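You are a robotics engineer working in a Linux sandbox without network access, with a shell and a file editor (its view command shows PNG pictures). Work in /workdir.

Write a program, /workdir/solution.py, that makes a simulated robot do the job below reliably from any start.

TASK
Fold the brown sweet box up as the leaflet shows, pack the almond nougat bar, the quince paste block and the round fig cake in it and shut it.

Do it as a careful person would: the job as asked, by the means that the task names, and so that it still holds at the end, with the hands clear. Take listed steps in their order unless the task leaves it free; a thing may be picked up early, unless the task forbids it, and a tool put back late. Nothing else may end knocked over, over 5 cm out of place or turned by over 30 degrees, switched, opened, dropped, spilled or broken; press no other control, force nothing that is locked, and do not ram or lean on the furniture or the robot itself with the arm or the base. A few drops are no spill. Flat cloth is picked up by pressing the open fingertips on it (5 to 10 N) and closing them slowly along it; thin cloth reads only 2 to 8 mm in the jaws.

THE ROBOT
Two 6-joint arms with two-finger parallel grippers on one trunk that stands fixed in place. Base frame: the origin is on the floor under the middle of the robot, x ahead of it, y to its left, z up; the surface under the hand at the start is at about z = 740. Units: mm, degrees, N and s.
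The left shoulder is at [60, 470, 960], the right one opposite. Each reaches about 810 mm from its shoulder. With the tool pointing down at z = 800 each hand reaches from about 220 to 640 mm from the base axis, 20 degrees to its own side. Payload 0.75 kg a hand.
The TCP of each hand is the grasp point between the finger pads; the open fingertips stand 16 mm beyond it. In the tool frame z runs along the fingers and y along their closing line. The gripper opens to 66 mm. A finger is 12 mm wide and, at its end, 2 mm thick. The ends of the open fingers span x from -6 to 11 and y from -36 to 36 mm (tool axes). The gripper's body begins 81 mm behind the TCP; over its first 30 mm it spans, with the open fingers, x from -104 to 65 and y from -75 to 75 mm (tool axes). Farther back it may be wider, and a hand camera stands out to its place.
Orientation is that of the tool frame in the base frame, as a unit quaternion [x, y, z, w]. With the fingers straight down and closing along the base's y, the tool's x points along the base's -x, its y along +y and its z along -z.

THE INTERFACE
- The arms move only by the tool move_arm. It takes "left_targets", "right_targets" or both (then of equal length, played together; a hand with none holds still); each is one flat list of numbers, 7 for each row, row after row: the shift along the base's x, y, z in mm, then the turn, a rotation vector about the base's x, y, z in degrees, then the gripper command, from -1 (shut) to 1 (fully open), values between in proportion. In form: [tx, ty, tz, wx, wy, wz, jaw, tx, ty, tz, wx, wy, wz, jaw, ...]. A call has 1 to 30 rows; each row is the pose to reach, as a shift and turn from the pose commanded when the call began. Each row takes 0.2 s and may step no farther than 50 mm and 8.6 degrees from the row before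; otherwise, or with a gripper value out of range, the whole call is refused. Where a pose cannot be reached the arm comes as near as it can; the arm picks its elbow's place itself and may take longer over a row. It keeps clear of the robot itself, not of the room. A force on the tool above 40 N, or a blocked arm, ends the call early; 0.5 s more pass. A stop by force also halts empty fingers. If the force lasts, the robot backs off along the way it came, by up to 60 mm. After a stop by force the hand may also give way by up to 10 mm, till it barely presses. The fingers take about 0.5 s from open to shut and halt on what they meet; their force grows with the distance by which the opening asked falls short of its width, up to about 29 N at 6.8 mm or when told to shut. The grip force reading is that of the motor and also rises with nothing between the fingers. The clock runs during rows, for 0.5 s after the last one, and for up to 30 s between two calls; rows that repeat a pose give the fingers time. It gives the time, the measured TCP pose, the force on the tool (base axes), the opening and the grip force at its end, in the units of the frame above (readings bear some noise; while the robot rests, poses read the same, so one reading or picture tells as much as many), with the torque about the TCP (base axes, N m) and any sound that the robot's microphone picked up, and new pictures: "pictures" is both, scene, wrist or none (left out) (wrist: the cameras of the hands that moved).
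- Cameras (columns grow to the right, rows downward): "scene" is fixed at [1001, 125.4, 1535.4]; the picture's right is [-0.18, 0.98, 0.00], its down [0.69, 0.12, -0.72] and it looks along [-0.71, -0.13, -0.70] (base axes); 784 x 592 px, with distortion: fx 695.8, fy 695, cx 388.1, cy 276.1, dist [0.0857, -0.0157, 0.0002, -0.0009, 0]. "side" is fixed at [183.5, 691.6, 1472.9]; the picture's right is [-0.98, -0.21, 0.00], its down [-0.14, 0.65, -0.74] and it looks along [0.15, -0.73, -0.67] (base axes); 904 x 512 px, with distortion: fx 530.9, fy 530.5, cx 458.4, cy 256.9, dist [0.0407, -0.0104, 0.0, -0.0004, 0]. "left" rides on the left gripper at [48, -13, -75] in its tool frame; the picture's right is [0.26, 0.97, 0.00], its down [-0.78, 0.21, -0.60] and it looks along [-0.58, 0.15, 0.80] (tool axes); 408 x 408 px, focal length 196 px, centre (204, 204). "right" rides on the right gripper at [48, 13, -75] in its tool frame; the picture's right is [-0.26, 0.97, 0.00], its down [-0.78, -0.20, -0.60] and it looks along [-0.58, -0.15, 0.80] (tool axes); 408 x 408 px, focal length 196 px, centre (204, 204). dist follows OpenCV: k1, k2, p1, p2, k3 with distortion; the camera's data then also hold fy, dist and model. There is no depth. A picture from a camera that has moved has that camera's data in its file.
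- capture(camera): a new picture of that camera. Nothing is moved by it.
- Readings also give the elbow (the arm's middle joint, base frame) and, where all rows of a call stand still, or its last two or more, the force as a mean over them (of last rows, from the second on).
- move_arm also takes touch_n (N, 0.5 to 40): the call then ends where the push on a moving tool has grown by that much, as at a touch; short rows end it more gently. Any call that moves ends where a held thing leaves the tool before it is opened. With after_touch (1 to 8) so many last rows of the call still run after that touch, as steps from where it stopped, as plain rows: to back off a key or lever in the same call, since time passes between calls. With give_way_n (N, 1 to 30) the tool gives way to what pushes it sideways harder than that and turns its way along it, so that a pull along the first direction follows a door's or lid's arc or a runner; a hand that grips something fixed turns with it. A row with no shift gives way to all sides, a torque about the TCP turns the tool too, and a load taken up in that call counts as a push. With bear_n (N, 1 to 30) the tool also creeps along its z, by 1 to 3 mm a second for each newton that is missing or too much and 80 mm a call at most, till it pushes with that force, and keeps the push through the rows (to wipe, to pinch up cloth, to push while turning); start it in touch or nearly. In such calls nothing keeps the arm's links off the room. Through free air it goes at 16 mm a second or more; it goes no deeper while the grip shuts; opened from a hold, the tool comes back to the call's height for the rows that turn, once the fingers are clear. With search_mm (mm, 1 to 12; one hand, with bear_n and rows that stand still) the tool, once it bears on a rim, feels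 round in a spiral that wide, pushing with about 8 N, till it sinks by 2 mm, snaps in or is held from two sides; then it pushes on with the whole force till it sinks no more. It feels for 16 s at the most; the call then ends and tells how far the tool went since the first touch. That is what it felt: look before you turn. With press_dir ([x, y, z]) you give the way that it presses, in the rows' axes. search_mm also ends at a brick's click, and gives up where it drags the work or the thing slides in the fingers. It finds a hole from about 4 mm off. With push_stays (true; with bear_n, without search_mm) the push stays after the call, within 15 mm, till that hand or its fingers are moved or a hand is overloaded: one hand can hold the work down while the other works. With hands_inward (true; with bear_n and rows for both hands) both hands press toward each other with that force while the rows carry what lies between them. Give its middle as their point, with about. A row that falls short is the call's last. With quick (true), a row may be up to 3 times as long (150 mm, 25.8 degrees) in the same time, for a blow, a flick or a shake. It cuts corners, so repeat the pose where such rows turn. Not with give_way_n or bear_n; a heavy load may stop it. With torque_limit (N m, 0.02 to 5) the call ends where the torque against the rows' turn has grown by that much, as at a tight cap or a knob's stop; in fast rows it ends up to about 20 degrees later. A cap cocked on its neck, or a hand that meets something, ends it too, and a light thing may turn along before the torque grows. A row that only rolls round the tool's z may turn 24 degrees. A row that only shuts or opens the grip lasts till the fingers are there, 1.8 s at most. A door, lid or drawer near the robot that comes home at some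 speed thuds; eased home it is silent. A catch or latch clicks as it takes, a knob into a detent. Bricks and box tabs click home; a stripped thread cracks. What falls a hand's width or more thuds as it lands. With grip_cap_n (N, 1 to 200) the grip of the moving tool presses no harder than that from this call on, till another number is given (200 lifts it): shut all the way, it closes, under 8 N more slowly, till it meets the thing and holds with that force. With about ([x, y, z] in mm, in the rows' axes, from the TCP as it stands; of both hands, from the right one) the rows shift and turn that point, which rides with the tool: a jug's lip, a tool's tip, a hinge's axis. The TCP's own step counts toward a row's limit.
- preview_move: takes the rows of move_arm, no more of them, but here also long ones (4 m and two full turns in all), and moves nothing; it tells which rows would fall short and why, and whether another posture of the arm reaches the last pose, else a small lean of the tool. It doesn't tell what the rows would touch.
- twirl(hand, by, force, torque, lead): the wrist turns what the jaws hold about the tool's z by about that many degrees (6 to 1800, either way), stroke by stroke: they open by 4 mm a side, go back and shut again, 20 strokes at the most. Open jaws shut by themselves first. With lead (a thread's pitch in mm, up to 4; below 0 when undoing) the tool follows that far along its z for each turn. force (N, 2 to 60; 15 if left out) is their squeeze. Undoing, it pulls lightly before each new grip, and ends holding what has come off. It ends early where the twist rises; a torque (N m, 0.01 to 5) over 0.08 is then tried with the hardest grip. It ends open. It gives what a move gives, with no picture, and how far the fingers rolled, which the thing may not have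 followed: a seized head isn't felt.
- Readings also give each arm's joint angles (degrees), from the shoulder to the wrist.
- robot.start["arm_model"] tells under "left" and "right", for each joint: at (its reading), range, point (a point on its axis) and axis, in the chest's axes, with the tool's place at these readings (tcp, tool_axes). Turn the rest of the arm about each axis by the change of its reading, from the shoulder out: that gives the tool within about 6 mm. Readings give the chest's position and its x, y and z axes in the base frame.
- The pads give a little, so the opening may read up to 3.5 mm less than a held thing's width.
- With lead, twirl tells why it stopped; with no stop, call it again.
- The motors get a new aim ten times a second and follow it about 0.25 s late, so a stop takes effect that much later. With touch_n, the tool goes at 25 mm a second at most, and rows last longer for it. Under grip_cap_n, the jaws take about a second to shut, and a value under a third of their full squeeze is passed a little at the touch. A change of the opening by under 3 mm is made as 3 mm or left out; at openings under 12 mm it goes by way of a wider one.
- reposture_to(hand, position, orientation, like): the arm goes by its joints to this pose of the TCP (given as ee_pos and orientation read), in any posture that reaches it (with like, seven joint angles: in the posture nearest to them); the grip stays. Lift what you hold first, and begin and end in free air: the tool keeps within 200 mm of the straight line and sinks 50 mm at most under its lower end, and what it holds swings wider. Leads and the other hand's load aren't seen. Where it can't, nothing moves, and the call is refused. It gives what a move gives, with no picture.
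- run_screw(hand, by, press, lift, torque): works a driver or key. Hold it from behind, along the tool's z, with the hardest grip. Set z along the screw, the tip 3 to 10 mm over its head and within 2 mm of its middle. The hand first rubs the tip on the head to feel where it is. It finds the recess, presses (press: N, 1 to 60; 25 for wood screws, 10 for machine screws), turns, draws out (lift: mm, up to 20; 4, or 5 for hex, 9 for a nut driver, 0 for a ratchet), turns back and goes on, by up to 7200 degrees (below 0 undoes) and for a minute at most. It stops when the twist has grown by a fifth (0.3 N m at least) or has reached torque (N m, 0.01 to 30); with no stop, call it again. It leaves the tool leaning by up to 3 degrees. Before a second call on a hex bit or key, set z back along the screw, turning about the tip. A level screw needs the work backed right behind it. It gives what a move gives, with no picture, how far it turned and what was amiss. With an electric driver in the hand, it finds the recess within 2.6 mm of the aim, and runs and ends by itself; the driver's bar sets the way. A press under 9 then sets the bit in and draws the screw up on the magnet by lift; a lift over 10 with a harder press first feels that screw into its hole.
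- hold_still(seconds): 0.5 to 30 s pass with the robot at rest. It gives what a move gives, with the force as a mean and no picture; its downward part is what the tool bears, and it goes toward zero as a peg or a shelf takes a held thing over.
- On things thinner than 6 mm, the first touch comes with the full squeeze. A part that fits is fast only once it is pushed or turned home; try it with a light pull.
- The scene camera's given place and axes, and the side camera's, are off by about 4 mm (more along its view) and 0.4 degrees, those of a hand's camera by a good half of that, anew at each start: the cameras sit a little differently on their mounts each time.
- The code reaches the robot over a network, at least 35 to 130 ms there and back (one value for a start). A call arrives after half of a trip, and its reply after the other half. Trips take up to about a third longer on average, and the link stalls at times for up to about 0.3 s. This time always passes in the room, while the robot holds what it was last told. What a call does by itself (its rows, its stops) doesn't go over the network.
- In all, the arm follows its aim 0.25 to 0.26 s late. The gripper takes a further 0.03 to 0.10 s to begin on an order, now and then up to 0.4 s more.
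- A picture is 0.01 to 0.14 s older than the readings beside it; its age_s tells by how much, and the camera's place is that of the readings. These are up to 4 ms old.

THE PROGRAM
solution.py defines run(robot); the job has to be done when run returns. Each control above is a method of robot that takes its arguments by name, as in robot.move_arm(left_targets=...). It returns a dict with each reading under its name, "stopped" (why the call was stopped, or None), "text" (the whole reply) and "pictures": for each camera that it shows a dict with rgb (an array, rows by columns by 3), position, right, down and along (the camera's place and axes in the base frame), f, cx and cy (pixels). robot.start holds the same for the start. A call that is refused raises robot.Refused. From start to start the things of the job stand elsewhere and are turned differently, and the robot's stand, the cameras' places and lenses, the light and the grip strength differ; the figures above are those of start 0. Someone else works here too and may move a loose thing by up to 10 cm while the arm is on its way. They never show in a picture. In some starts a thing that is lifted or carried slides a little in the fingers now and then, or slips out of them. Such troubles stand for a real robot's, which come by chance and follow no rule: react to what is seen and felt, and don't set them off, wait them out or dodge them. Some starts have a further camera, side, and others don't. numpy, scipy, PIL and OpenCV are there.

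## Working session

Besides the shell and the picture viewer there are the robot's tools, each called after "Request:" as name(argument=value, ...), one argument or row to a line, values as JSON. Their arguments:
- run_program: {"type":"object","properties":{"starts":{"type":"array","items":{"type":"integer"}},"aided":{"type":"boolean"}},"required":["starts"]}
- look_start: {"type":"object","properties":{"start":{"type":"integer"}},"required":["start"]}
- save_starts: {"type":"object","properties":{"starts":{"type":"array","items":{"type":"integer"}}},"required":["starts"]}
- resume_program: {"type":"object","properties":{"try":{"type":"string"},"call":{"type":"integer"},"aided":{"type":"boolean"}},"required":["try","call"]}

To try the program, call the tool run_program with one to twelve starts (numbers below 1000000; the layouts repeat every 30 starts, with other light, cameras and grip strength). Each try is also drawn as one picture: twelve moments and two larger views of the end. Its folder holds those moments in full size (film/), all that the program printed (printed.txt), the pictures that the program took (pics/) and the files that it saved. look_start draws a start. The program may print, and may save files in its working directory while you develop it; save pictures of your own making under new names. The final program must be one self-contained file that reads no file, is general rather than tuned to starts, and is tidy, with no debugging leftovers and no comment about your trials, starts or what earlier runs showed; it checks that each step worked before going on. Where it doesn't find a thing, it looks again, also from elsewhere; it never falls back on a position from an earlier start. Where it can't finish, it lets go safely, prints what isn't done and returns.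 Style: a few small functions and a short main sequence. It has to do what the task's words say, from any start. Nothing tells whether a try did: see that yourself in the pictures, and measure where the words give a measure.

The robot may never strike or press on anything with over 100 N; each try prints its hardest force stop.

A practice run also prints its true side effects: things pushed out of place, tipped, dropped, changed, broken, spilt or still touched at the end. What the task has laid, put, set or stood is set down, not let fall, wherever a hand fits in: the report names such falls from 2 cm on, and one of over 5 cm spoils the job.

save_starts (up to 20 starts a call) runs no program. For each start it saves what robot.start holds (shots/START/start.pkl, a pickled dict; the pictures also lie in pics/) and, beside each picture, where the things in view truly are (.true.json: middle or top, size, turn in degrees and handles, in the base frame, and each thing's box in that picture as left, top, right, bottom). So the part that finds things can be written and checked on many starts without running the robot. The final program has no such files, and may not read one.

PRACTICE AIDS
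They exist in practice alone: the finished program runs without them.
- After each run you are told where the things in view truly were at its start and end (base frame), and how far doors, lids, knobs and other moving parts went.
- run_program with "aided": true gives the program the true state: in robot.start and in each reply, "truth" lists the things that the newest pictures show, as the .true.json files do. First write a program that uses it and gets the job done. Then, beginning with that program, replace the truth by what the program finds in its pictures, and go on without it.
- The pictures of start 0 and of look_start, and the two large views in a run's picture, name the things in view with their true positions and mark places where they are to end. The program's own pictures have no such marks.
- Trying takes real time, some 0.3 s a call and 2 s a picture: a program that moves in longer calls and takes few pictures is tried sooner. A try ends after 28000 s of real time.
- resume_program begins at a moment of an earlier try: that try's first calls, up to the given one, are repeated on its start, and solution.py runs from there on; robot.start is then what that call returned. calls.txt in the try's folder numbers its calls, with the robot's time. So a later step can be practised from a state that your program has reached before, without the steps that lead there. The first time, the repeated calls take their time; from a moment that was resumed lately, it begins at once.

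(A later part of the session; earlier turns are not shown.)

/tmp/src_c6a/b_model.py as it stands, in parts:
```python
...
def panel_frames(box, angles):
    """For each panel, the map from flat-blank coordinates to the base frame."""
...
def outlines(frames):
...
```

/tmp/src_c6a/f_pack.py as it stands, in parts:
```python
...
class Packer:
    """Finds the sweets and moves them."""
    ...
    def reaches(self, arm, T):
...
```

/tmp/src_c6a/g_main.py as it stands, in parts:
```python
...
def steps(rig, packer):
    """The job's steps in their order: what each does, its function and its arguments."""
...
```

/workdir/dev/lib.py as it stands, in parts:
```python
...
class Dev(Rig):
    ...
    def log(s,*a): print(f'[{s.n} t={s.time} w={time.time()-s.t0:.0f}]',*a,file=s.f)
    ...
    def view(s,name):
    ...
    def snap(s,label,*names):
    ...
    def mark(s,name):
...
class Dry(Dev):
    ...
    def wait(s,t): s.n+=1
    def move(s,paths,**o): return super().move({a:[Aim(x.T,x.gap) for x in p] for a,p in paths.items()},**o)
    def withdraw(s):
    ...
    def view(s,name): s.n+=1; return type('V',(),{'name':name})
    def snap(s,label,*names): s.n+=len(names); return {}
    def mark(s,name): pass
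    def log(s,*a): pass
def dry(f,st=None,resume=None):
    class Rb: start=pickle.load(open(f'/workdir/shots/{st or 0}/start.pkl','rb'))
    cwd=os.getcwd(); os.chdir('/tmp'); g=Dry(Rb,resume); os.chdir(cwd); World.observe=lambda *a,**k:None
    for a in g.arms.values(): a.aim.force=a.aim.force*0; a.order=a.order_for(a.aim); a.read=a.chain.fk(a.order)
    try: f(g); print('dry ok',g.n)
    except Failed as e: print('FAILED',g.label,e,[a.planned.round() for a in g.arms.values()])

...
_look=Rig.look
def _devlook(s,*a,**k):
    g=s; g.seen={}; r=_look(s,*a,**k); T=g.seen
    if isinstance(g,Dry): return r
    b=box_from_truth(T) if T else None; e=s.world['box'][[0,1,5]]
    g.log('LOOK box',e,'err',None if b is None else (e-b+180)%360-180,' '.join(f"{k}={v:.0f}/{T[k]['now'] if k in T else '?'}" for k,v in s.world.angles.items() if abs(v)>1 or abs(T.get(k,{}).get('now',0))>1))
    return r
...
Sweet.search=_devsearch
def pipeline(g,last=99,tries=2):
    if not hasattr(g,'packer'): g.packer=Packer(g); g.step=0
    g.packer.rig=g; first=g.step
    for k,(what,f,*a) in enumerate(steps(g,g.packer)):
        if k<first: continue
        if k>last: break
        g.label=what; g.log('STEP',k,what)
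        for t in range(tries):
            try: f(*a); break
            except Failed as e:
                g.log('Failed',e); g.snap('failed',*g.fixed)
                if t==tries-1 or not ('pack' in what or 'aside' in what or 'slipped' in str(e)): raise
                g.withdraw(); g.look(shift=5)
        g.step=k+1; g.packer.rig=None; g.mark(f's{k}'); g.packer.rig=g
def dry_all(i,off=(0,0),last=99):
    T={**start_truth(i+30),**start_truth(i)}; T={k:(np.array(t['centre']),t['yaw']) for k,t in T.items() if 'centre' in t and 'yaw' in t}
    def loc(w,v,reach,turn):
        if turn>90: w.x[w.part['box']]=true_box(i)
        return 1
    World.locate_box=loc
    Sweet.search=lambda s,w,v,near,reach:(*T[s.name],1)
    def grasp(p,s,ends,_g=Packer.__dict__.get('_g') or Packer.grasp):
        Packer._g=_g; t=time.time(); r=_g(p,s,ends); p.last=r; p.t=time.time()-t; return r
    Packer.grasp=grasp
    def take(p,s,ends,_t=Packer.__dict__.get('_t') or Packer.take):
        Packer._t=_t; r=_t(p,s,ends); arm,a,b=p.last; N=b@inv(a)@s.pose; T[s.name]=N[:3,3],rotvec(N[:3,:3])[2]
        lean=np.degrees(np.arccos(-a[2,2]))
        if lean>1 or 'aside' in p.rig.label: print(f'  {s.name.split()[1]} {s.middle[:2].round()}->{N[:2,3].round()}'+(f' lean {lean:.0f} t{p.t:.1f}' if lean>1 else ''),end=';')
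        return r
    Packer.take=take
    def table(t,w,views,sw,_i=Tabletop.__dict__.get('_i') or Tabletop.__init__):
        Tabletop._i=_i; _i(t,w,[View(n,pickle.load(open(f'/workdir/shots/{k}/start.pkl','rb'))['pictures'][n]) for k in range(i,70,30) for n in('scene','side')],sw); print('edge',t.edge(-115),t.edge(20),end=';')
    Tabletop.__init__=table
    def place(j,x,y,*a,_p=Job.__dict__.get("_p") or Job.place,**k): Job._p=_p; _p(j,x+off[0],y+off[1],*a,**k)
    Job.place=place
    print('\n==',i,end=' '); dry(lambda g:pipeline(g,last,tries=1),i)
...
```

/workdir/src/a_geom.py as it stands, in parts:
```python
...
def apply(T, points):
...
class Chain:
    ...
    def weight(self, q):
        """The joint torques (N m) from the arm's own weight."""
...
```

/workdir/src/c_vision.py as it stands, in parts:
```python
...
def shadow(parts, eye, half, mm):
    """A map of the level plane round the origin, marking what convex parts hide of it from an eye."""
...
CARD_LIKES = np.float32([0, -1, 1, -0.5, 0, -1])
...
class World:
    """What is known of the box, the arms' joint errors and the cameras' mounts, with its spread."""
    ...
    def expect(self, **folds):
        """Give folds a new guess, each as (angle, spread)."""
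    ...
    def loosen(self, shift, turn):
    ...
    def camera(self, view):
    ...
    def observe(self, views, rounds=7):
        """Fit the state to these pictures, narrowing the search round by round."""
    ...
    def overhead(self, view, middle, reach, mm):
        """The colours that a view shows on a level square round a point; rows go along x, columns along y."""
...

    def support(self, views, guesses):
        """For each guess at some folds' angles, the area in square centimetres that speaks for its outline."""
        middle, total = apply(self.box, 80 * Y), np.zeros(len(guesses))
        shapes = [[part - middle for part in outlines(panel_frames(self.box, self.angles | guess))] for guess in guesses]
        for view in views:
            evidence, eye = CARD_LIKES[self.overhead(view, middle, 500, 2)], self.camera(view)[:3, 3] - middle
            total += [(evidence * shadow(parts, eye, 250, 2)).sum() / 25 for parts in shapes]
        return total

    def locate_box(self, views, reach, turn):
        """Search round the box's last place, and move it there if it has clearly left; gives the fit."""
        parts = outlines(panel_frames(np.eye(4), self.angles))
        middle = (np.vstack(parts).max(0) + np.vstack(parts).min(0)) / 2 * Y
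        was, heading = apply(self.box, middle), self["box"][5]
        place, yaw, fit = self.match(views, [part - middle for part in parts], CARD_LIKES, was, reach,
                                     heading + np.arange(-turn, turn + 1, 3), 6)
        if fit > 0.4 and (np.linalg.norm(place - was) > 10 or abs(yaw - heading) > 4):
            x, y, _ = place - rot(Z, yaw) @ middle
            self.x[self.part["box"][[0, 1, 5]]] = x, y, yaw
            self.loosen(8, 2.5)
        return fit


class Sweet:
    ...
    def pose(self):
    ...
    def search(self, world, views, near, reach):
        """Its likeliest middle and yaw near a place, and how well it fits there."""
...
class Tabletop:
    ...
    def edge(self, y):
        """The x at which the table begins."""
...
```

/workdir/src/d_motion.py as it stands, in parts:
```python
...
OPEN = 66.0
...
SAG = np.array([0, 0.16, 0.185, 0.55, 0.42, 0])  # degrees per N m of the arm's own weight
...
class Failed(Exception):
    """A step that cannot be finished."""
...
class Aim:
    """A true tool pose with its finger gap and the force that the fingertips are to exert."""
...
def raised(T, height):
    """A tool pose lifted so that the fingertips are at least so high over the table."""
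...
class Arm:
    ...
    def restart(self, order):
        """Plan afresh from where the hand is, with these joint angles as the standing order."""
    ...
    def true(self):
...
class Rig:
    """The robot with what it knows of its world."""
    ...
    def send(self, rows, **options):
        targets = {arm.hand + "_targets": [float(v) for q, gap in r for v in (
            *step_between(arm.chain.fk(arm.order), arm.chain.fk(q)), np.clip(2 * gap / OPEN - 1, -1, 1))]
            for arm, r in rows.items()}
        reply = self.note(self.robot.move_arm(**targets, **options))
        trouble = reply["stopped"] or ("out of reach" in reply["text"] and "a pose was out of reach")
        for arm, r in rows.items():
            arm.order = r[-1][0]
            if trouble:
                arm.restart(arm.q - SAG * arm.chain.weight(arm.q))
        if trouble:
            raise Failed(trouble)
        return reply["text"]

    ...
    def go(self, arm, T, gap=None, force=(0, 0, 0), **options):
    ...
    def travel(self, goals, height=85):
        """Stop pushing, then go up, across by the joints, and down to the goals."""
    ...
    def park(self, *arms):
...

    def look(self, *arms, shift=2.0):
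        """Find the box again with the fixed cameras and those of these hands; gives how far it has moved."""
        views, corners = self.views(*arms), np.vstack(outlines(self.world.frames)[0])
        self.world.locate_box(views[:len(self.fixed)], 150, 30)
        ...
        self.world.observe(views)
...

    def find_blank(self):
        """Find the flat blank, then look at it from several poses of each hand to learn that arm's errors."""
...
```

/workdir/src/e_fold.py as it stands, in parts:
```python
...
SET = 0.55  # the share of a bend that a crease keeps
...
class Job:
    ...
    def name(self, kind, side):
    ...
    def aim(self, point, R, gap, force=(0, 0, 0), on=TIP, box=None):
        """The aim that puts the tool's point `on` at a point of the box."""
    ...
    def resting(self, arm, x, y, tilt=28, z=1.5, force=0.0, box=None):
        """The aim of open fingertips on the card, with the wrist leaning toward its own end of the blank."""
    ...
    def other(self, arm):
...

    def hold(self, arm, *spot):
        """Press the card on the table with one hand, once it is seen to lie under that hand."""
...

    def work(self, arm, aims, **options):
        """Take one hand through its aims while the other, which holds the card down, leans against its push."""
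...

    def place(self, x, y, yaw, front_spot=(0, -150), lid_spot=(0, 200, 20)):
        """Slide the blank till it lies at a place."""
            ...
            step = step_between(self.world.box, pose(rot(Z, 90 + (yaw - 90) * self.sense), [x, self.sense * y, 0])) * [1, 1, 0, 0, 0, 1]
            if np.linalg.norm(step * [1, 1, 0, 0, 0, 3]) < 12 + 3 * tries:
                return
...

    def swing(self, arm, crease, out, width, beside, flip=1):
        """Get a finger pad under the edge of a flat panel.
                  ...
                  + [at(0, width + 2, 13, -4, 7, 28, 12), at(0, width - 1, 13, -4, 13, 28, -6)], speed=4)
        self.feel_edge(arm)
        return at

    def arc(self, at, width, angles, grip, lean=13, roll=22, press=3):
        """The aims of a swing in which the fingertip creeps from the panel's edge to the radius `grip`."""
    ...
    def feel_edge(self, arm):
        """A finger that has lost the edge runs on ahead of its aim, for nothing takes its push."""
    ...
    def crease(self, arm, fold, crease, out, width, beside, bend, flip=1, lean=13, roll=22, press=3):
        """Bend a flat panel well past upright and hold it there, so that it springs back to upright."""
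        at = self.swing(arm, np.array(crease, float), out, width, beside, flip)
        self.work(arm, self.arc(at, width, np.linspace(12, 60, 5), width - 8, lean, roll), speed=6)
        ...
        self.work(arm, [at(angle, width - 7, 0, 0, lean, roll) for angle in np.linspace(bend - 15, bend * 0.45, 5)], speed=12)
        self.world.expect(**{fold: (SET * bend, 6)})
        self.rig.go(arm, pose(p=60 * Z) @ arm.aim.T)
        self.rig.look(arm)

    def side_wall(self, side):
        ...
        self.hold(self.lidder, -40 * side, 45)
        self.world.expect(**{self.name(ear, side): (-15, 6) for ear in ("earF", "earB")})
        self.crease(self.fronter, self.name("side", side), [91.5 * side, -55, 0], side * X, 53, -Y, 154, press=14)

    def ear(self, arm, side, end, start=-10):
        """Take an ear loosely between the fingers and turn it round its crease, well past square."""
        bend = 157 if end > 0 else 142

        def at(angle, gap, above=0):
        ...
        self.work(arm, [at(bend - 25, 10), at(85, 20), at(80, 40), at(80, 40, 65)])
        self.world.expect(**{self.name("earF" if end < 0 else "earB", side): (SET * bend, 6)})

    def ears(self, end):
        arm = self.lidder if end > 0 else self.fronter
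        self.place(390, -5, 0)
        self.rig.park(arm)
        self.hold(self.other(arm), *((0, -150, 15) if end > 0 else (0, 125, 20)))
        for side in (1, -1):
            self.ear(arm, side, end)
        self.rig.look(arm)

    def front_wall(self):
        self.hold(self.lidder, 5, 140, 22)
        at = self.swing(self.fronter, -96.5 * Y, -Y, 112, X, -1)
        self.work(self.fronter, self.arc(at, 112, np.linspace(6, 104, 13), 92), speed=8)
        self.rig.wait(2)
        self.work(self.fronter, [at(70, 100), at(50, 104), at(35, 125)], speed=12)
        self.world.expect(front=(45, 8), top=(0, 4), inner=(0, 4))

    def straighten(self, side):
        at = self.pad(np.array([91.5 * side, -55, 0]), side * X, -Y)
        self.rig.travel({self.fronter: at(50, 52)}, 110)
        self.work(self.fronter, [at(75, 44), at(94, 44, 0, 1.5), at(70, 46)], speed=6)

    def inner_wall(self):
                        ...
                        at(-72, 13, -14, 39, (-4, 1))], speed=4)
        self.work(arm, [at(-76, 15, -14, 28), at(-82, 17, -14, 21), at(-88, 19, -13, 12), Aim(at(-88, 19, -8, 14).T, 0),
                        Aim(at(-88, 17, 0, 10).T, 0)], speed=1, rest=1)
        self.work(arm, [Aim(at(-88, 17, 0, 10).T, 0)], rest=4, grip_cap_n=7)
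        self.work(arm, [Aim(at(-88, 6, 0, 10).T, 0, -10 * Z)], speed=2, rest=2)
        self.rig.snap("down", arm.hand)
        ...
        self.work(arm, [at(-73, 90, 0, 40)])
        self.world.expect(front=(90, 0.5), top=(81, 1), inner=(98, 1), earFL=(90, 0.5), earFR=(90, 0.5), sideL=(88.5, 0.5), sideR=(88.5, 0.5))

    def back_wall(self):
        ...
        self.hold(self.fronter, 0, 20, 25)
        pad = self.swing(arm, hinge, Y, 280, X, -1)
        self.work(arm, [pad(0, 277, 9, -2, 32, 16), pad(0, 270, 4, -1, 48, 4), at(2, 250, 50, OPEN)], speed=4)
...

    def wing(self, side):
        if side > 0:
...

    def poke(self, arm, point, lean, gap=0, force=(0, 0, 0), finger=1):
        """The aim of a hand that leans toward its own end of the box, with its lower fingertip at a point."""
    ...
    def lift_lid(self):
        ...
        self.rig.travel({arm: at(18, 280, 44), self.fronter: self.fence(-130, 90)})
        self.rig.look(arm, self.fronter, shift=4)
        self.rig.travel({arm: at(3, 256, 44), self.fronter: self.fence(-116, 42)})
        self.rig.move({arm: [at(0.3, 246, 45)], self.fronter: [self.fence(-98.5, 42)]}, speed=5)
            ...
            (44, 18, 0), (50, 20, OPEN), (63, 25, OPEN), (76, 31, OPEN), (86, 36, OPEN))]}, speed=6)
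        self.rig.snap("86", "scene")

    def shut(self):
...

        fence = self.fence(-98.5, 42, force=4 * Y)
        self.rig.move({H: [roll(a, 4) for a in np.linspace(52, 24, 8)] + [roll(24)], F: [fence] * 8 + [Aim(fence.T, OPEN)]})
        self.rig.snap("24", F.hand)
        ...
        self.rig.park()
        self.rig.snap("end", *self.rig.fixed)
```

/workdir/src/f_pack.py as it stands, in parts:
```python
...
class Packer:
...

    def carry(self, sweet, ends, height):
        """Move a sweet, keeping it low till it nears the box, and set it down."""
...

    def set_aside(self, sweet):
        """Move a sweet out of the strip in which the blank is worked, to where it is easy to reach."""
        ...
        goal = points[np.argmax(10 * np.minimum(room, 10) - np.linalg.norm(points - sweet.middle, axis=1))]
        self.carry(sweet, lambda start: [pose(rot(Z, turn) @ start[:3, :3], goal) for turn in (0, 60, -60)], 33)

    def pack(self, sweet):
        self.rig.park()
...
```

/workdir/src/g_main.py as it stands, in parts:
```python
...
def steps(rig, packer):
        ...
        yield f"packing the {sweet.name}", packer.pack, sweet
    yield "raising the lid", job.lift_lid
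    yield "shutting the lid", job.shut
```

```bash
cd /workdir && cat > dev/ed.py <<'E'
class Ed:
    def __init__(s,p): s.p='/workdir/'+p; s.s=open(s.p).read()
    def __enter__(s): return s
    def __exit__(s,t,*a):
        if t is None: open(s.p,'w').write(s.s)
    def rep(s,a,b):
        assert s.s.count(a)>=1,a
        s.s=s.s.replace(a,b)
    def between(s,a,b,t):
        i=s.s.index(a); j=s.s.index(b,i+1) if b else len(s.s); s.s=s.s[:i]+t+s.s[j:]
E
python - <<'E'
import sys; sys.path.insert(0,'dev')
from ed import Ed
with Ed('src/c_vision.py') as e:
    e.between('    def support(self','    def locate_box','''    def gauge(self, views, folds):
        """Set each of these folds to the angle at which the box's outline fits the pictures best."""
        middle, angles = apply(self.box, 80 * Y), np.arange(-30, 131, 2.5)
        maps = [(CARD_LIKES[self.overhead(view, middle, 500, 2)], self.camera(view)[:3, 3] - middle) for view in views]

        def support(fold, angle):
            parts = [part - middle for part in outlines(panel_frames(self.box, self.angles | {fold: angle}))]
            return sum((evidence * shadow(parts, eye, 250, 2)).sum() for evidence, eye in maps) - abs(angle - self.angles[fold])

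        for fold in folds:
            self.expect(**{fold: (max(angles, key=lambda angle: support(fold, angle)), 3)})

''')
with Ed('src/d_motion.py') as e:
    e.between('    def look(self','    def find_blank','''    def look(self, *arms, shift=2.0, folds=()):
        """Find the box and these folds again with the fixed cameras and those of these hands; gives how far it has moved."""
        views, corners = self.views(*arms), outlines(self.world.frames)[0]
        self.world.locate_box(views[:len(self.fixed)], 150, 30)
        self.world.loosen(shift, shift / 3)
        self.world.observe(views)
        self.world.gauge(views, folds)
        return np.linalg.norm(outlines(self.world.frames)[0] - corners, axis=1).max()

''')
with Ed('src/e_fold.py') as e:
    e.between('    def hold(self','    def work','''    def confirm(self, *arms, **folds):
        """Look with these hands, and make sure that the box has stayed and that these folds are within their bounds."""
        if self.rig.look(*arms, shift=3, folds=folds) > 15 and not folds:
            raise Failed("the box has moved")
        for fold, (low, high) in folds.items():
            if not low <= self.world.angles[fold] <= high:
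                raise Failed(f"the {fold} fold stands at {self.world.angles[fold]:.0f} degrees")

    def hold(self, arm, *spot):
        """Press the card on the table with one hand."""
        self.rig.travel({arm: self.resting(arm, *spot, z=70)})
        self.confirm(arm)
        self.rig.move({arm: [self.resting(arm, *spot, z=12)]})
        self.rig.move({arm: [self.resting(arm, *spot), self.resting(arm, *spot, force=25)]}, speed=6)
        self.confirm()

''')
    e.rep('''    def place(self, x, y, yaw, front_spot=(0, -150), lid_spot=(0, 200, 20)):''','''    def place(self, x, y, yaw, front_spot=(0, -150), lid_spot=(0, 200, 20), slack=12):''')
    e.rep('< 12 + 3 * tries','< slack + 3 * tries')
    e.rep('''        self.feel_edge(arm)
        return at
''','''        if self.world.angles[fold] < 15:
            self.feel_edge(arm)
        return at
''')
    e.rep('def swing(self, arm, crease,','def swing(self, arm, fold, crease,')
    e.rep('self.swing(arm, np.array(crease','self.swing(arm, fold, np.array(crease')
    e.rep('self.swing(self.fronter, -96.5','self.swing(self.fronter, "front", -96.5')
    e.rep('self.swing(arm, hinge','self.swing(arm, "back", hinge')
    e.rep('''        self.rig.go(arm, pose(p=60 * Z) @ arm.aim.T)
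        self.rig.look(arm)
''','''        self.rig.go(arm, pose(p=60 * Z) @ arm.aim.T)
        self.confirm(arm, **{fold: (SET * bend - 12, 115)})
''')
    e.rep('''        self.world.expect(**{self.name(ear, side): (-15, 6) for ear in ("earF", "earB")})
''','''        self.world.expect(**{self.name(ear, side): (-21, 4) for ear in ("earF", "earB")})
''')
    e.rep('''    def ear(self, arm, side, end, start=-10):''','''    def ear(self, arm, fold, side, end):''')
    e.rep('''        bend = 157 if end > 0 else 142
''','''        start, bend = max(self.world.angles[fold], -12), 157 if end > 0 else 142
''')
    e.rep('''{self.name("earF" if end < 0 else "earB", side): (SET * bend, 6)}''','''{fold: (SET * bend, 6)}''')
    e.between('    def ears(self','    def straighten','''    def ears(self, end):
        arm, kind = (self.lidder, "earB") if end > 0 else (self.fronter, "earF")
        folds = {self.name(kind, side): side for side in (1, -1)}
        self.place(390, -5, 0, slack=25 if end > 0 else 15)
        self.rig.park(arm)
        self.hold(self.other(arm), *((0, -150, 15) if end > 0 else (0, 125, 20)))
        for fold, side in folds.items():
            if self.world.angles[fold] < 70:
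                self.ear(arm, fold, side, end)
        self.confirm(arm, **dict.fromkeys(folds, (70, 110)))

    def front_wall(self):
        self.place(390, -5, 0, (0, 20, 8), slack=35)
        self.hold(self.lidder, 5, 140, 22)
        at = self.swing(self.fronter, "front", -96.5 * Y, -Y, 112, X, -1)
        self.work(self.fronter, self.arc(at, 112, np.linspace(6, 104, 13), 92), speed=8)
        self.rig.wait(2)
        self.work(self.fronter, [at(70, 100), at(50, 104), at(35, 125), at(45, 150)], speed=12)
        self.world.expect(front=(47, 8), top=(2, 3), inner=(1, 3))
        self.confirm(self.fronter, front=(35, 75))

''')
    e.rep('''        for side in (1, -1):
            self.straighten(side)
''','''        if not self.lidder.aim.force.any():
            self.place(390, -5, 0, (0, 20, 8), slack=35)
            self.hold(self.lidder, 5, 140, 22)
        for side in (1, -1):
            self.straighten(side)
''')
    e.rep('''        self.work(arm, [at(-76, 15''','''        heard = self.work(arm, [at(-76, 15''')
    e.rep('''                        Aim(at(-88, 17, 0, 10).T, 0)], speed=1, rest=1)
        self.work(''','''                                Aim(at(-88, 17, 0, 10).T, 0)], speed=1, rest=1)
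        heard += self.work(''')
    e.rep('''        self.work(arm, [Aim(at(-88, 6,''','''        heard += self.work(arm, [Aim(at(-88, 6,''')
    e.rep('''        self.world.expect(front=(90, 0.5)''','''        if "click" not in heard:
            raise Failed("the tabs did not click")
        self.world.expect(front=(90, 0.5)''')
    e.rep('''        self.rig.park(arm)
        self.hold(self.fronter, 0, 20, 25)''','''        self.place(390, -5, 0, (0, -20, 20), slack=35)
        self.rig.park(arm)
        self.hold(self.fronter, 0, 20, 25)''')
    e.between('    def wing(self','    def poke','''    def hold_lid(self, side):
        if side > 0:
            self.place(max(360, self.table.edge(0) + 65), -140, 0, (0, -20, 20), (0, 250, 10))
        else:
            self.place(max(400, self.table.edge(70 * self.sense) + 112), -235, -10, (0, 170), (0, 330, 20))
        self.rig.travel({self.lidder: self.resting(self.lidder, 0, 380, 10, z=110)})
        self.hold(self.fronter, -20 * side, 187)

    def wing(self, side):
        self.hold_lid(side)
        self.crease(self.lidder, self.name("wing", side), [87 * side, 280, 0], side * X, 44.5, Y,
                    *((168, -1, 25, 22) if side > 0 else (164, -1, 22, 18)))

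    def flap(self):
        if not self.fronter.aim.force.any():
            self.hold_lid(-1)
        self.crease(self.lidder, "flap", [0, 332.5, 0], Y, 44, -X, 122, 1, 32, 8)

''')
    e.rep('''        self.rig.look(arm, self.fronter, shift=4)
''','''        self.confirm(arm, self.fronter)
''')
    e.rep('''        self.rig.snap("86", "scene")
''','''        self.world.expect(back=(90, 1), lid=(24, 5))
        self.confirm(lid=(10, 45))
''')
    e.rep('''        fence = self.fence(-98.5, 42, force=4 * Y)
''','''        self.lift_lid()
        fence = self.fence(-98.5, 42, force=4 * Y)
''')
    e.rep('''        self.rig.snap("end", *self.rig.fixed)
''','''        self.world.expect(back=(89, 1), lid=(90, 2), flap=(87, 1))
        self.confirm(lid=(85, 100))
        self.rig.snap("end", *self.rig.fixed)
''')
with Ed('src/f_pack.py') as e:
    e.between('    def carry(self','    def set_aside','''    def bring(self, arm, end, height):
        """Lift what a hand holds and take it over its end pose, keeping it low till it nears the box."""
        low = pose(p=28 * Z) @ arm.aim.T
        self.rig.go(arm, low, speed=8)
        way = [pose(p=share * (end - low)[:3, 3] * [1, 1, 0]) @ low for share in np.linspace(0, 1, 20)]
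        card = cv2.convexHull(np.float32(np.vstack(outlines(self.world.frames))[:, :2]))
        clear = takewhile(lambda T: cv2.pointPolygonTest(card, T[:2, 3].tolist(), True) < -85 and self.reaches(arm, T), way)
        self.rig.travel({arm: Aim([low, *clear][-1], 0)}, 0)
        self.rig.travel({arm: Aim(raised(end, height), 0)}, height)

    def set_down(self, arm, sweet, end):
        self.rig.go(arm, pose(p=22 * Z) @ end)
        self.rig.go(arm, pose(p=-Z) @ end, speed=6, rest=1)
        if arm.width < sweet.width - 9:
            raise Failed(f"the {sweet.name} slipped out")
        self.rig.go(arm, arm.aim.T, min(sweet.width + 12, OPEN), rest=3)
        self.rig.go(arm, pose(p=70 * Z) @ end, speed=12, grip_cap_n=200)
        self.rig.go(arm, arm.aim.T, OPEN, rest=1)
        sweet.middle, sweet.yaw, fit = sweet.search(self.world, [self.rig.view(arm.hand)], end[:3, 3], 60)

    def carry(self, sweet, ends, into_box=False):
        """Move a sweet; if that goes wrong while it is still held, put it back."""
        arm, end = self.take(sweet, ends)
        start, box = arm.aim.T, self.world.box
        try:
            self.bring(arm, end, 72 if into_box else 33)
            if into_box and self.rig.look() > 6:
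                end = self.world.box @ inv(box) @ end
                self.rig.travel({arm: Aim(raised(end, 72), 0)}, 72)
            self.set_down(arm, sweet, end)
        except Failed:
            self.rig.wait(1.5)
            sweet.middle = np.array([*arm.true[:2, 3], sweet.middle[2]])
            if abs(arm.width - sweet.width + 2) < 7:
                self.rig.travel({arm: Aim(pose(p=22 * Z) @ start, 0)}, 72)
                self.set_down(arm, sweet, start)
            raise

''')
    e.rep('for turn in (0, 60, -60)], 33)','for turn in (0, 60, -60)])')
    e.between('    def pack(self',None,'''    def berth(self, sweet):
        """The pose in the box that a sweet is to have."""
        box = self.world.box
        turn = rot(Z, self.world["box"][5] + (0 if box[0, 0] > 0 else 180))
        return pose(turn @ rot(Z, 90), apply(box, [0, 3, (CARD + sweet.height) / 2]) + turn @ sweet.spot)

    def pack(self, sweet):
        self.rig.park()
        self.rig.look()
        self.carry(sweet, lambda start: [self.berth(sweet) @ pose(rot(Z, turn)) for turn in (0, 180)], into_box=True)
        if np.linalg.norm(sweet.middle - self.berth(sweet)[:3, 3]) > 14:
            raise Failed(f"the {sweet.name} is not in its place")


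''')
with Ed('src/g_main.py') as e:
    e.rep('''    yield "raising the lid", job.lift_lid
''','')
    e.s+='''

def attempt(rig, what, step, *arguments):
    """Do a step, clearing the hands and looking anew after each failure; tells whether it got done."""
    for tries in range(4):
        try:
            if tries:
                rig.look(shift=5, folds=FOLDS)
            step(*arguments)
            return True
        except (Failed, rig.robot.Refused) as trouble:
            print(f"While {what}: {trouble}.")
            rig.withdraw()
    return False


def run(robot):
    rig = Rig(robot)
    for what, *step in steps(rig, Packer(rig)):
        if not attempt(rig, what, *step):
            print(f"Not done: {what}, and all that comes after it.")
            return
    print("The box is folded, packed and shut.")
'''
with Ed('src/d_motion.py') as e:
    e.rep('''                arm.restart(arm.q - SAG * arm.chain.weight(arm.q))
''','''                arm.restart(arm.q - SAG * arm.chain.weight(arm.q))
                arm.aim.gap = min(r[0][1], arm.width)
''')
with Ed('dev/lib.py') as e:
    e.between('def pipeline(','def dry_all','''def pipeline(g,last=99,tries=2):
    import builtins
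    if not hasattr(g,'packer'): g.packer=Packer(g); g.step=0
    g.packer.rig=g; first=g.step
    def told(*a,**k):
        if isinstance(g,Dry):
            builtins.print(*a,**k)
            if str(a[0]).startswith('While'): raise Failed('dry')
        else:
            g.log('Failed',*a)
            if str(a[0]).startswith('While'): g.snap('failed',*g.fixed)
    globals()['print']=told
    try:
      for k,(what,f,*a) in enumerate(steps(g,g.packer)):
        if k<first: continue
        if k>last: break
        g.label=what; g.log('STEP',k,what)
        if not attempt(g,what,f,*a): builtins.print('NOT DONE',what); break
        g.step=k+1; g.packer.rig=None; g.mark(f's{k}'); g.packer.rig=g
    finally: del globals()['print']
''')
    e.rep("World.observe=lambda *a,**k:None","World.observe=World.gauge=lambda *a,**k:None")
    e.rep("""for k,v in s.world.angles.items() if abs(v)>1 or abs(T.get(k,{}).get('now',0))>1))""","""for k,v in s.world.angles.items() if (k in kw.get('folds',()) and abs(v)>1) or abs(T.get(k,{}).get('now',v)-v)>5))""")
    e.rep("def _devlook(s,*a,**k):","def _devlook(s,*a,**kw):"); e.rep("r=_look(s,*a,**k);","r=_look(s,*a,**kw);")
E
cat > dev/build.py <<'E'
import glob,re,sys
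s=''.join(open(f).read().rstrip('\n')+'\n\n\n' for f in sorted(glob.glob('/workdir/src/[a-y]_*.py')))
s=''.join(l for l in s.splitlines(True) if 'rig.snap(' not in l and 'view.tally' not in l).rstrip('\n')+'\n'
open('/workdir/'+(sys.argv[1] if len(sys.argv)>1 else 'solution.py'),'w').write(s); print(s.count('\n'),'lines')
E
(python dev/t_dry.py 0,0 19 | cut -c1-200) & (python dev/t_dry.py 0,0 9 | cut -c1-200); wait
```

```text
== 19 edge 210.0 226.0;  fig [399. 275.]->[520. 380.];dry 261 folding the near wing r [88. 64. 33.] q [ 39.  39.  91.  36.  30. 112.] {'rB:top': 5, 'rB:inner': 5}
dry 388 shutting the lid r [  3. -86.  63.] q [ 35.  30. 115.  92.  39.  46.] {'lB:lid': -13}
dry 390 shutting the lid r [  3. -71. 117.] q [ 48.  26.  91.  13.  51. 131.] {'lB:lid': -13}
dry 391 shutting the lid r [ -1. -74.  59.] q [ 48.  32.  94.  15.  43. 128.] {'lB:lid': -15}
dry 394 shutting the lid r [ -0. -90.  58.] q [ 51.  36.  85.  -0.  59. 141.] {'lB:lid': -15}
dry 397 shutting the lid l [ 6. 78. 87.] q [46. 27. 97. 22. 41. 31.] {'lB:lid': -14}
dry ok 402

== 9 edge 202.0 206.0;  fig [516. 361.]->[520. 410.];  nougat [ 319. -450.]->[ 320. -500.];dry 276 folding the near wing l [-88.  64.  33.] q [ 39.  39.  92.  36.  30. 112.] {'lB:top': 5, 'lB:inner': 
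dry 403 shutting the lid l [ -3. -86.  63.] q [ 35.  30. 115.  91.  39.  46.] {'rB:lid': -13}
dry 405 shutting the lid l [ -3. -71. 117.] q [ 48.  26.  91.  13.  51. 131.] {'rB:lid': -13}
dry 406 shutting the lid l [  1. -74.  59.] q [ 48.  32.  94.  15.  43. 128.] {'rB:lid': -15}
dry 409 shutting the lid l [  0. -90.  58.] q [ 51.  36.  85.  -0.  59. 141.] {'rB:lid': -15}
dry 412 shutting the lid r [-6. 78. 87.] q [46. 27. 97. 22. 41. 31.] {'rB:lid': -14}
dry ok 417
```

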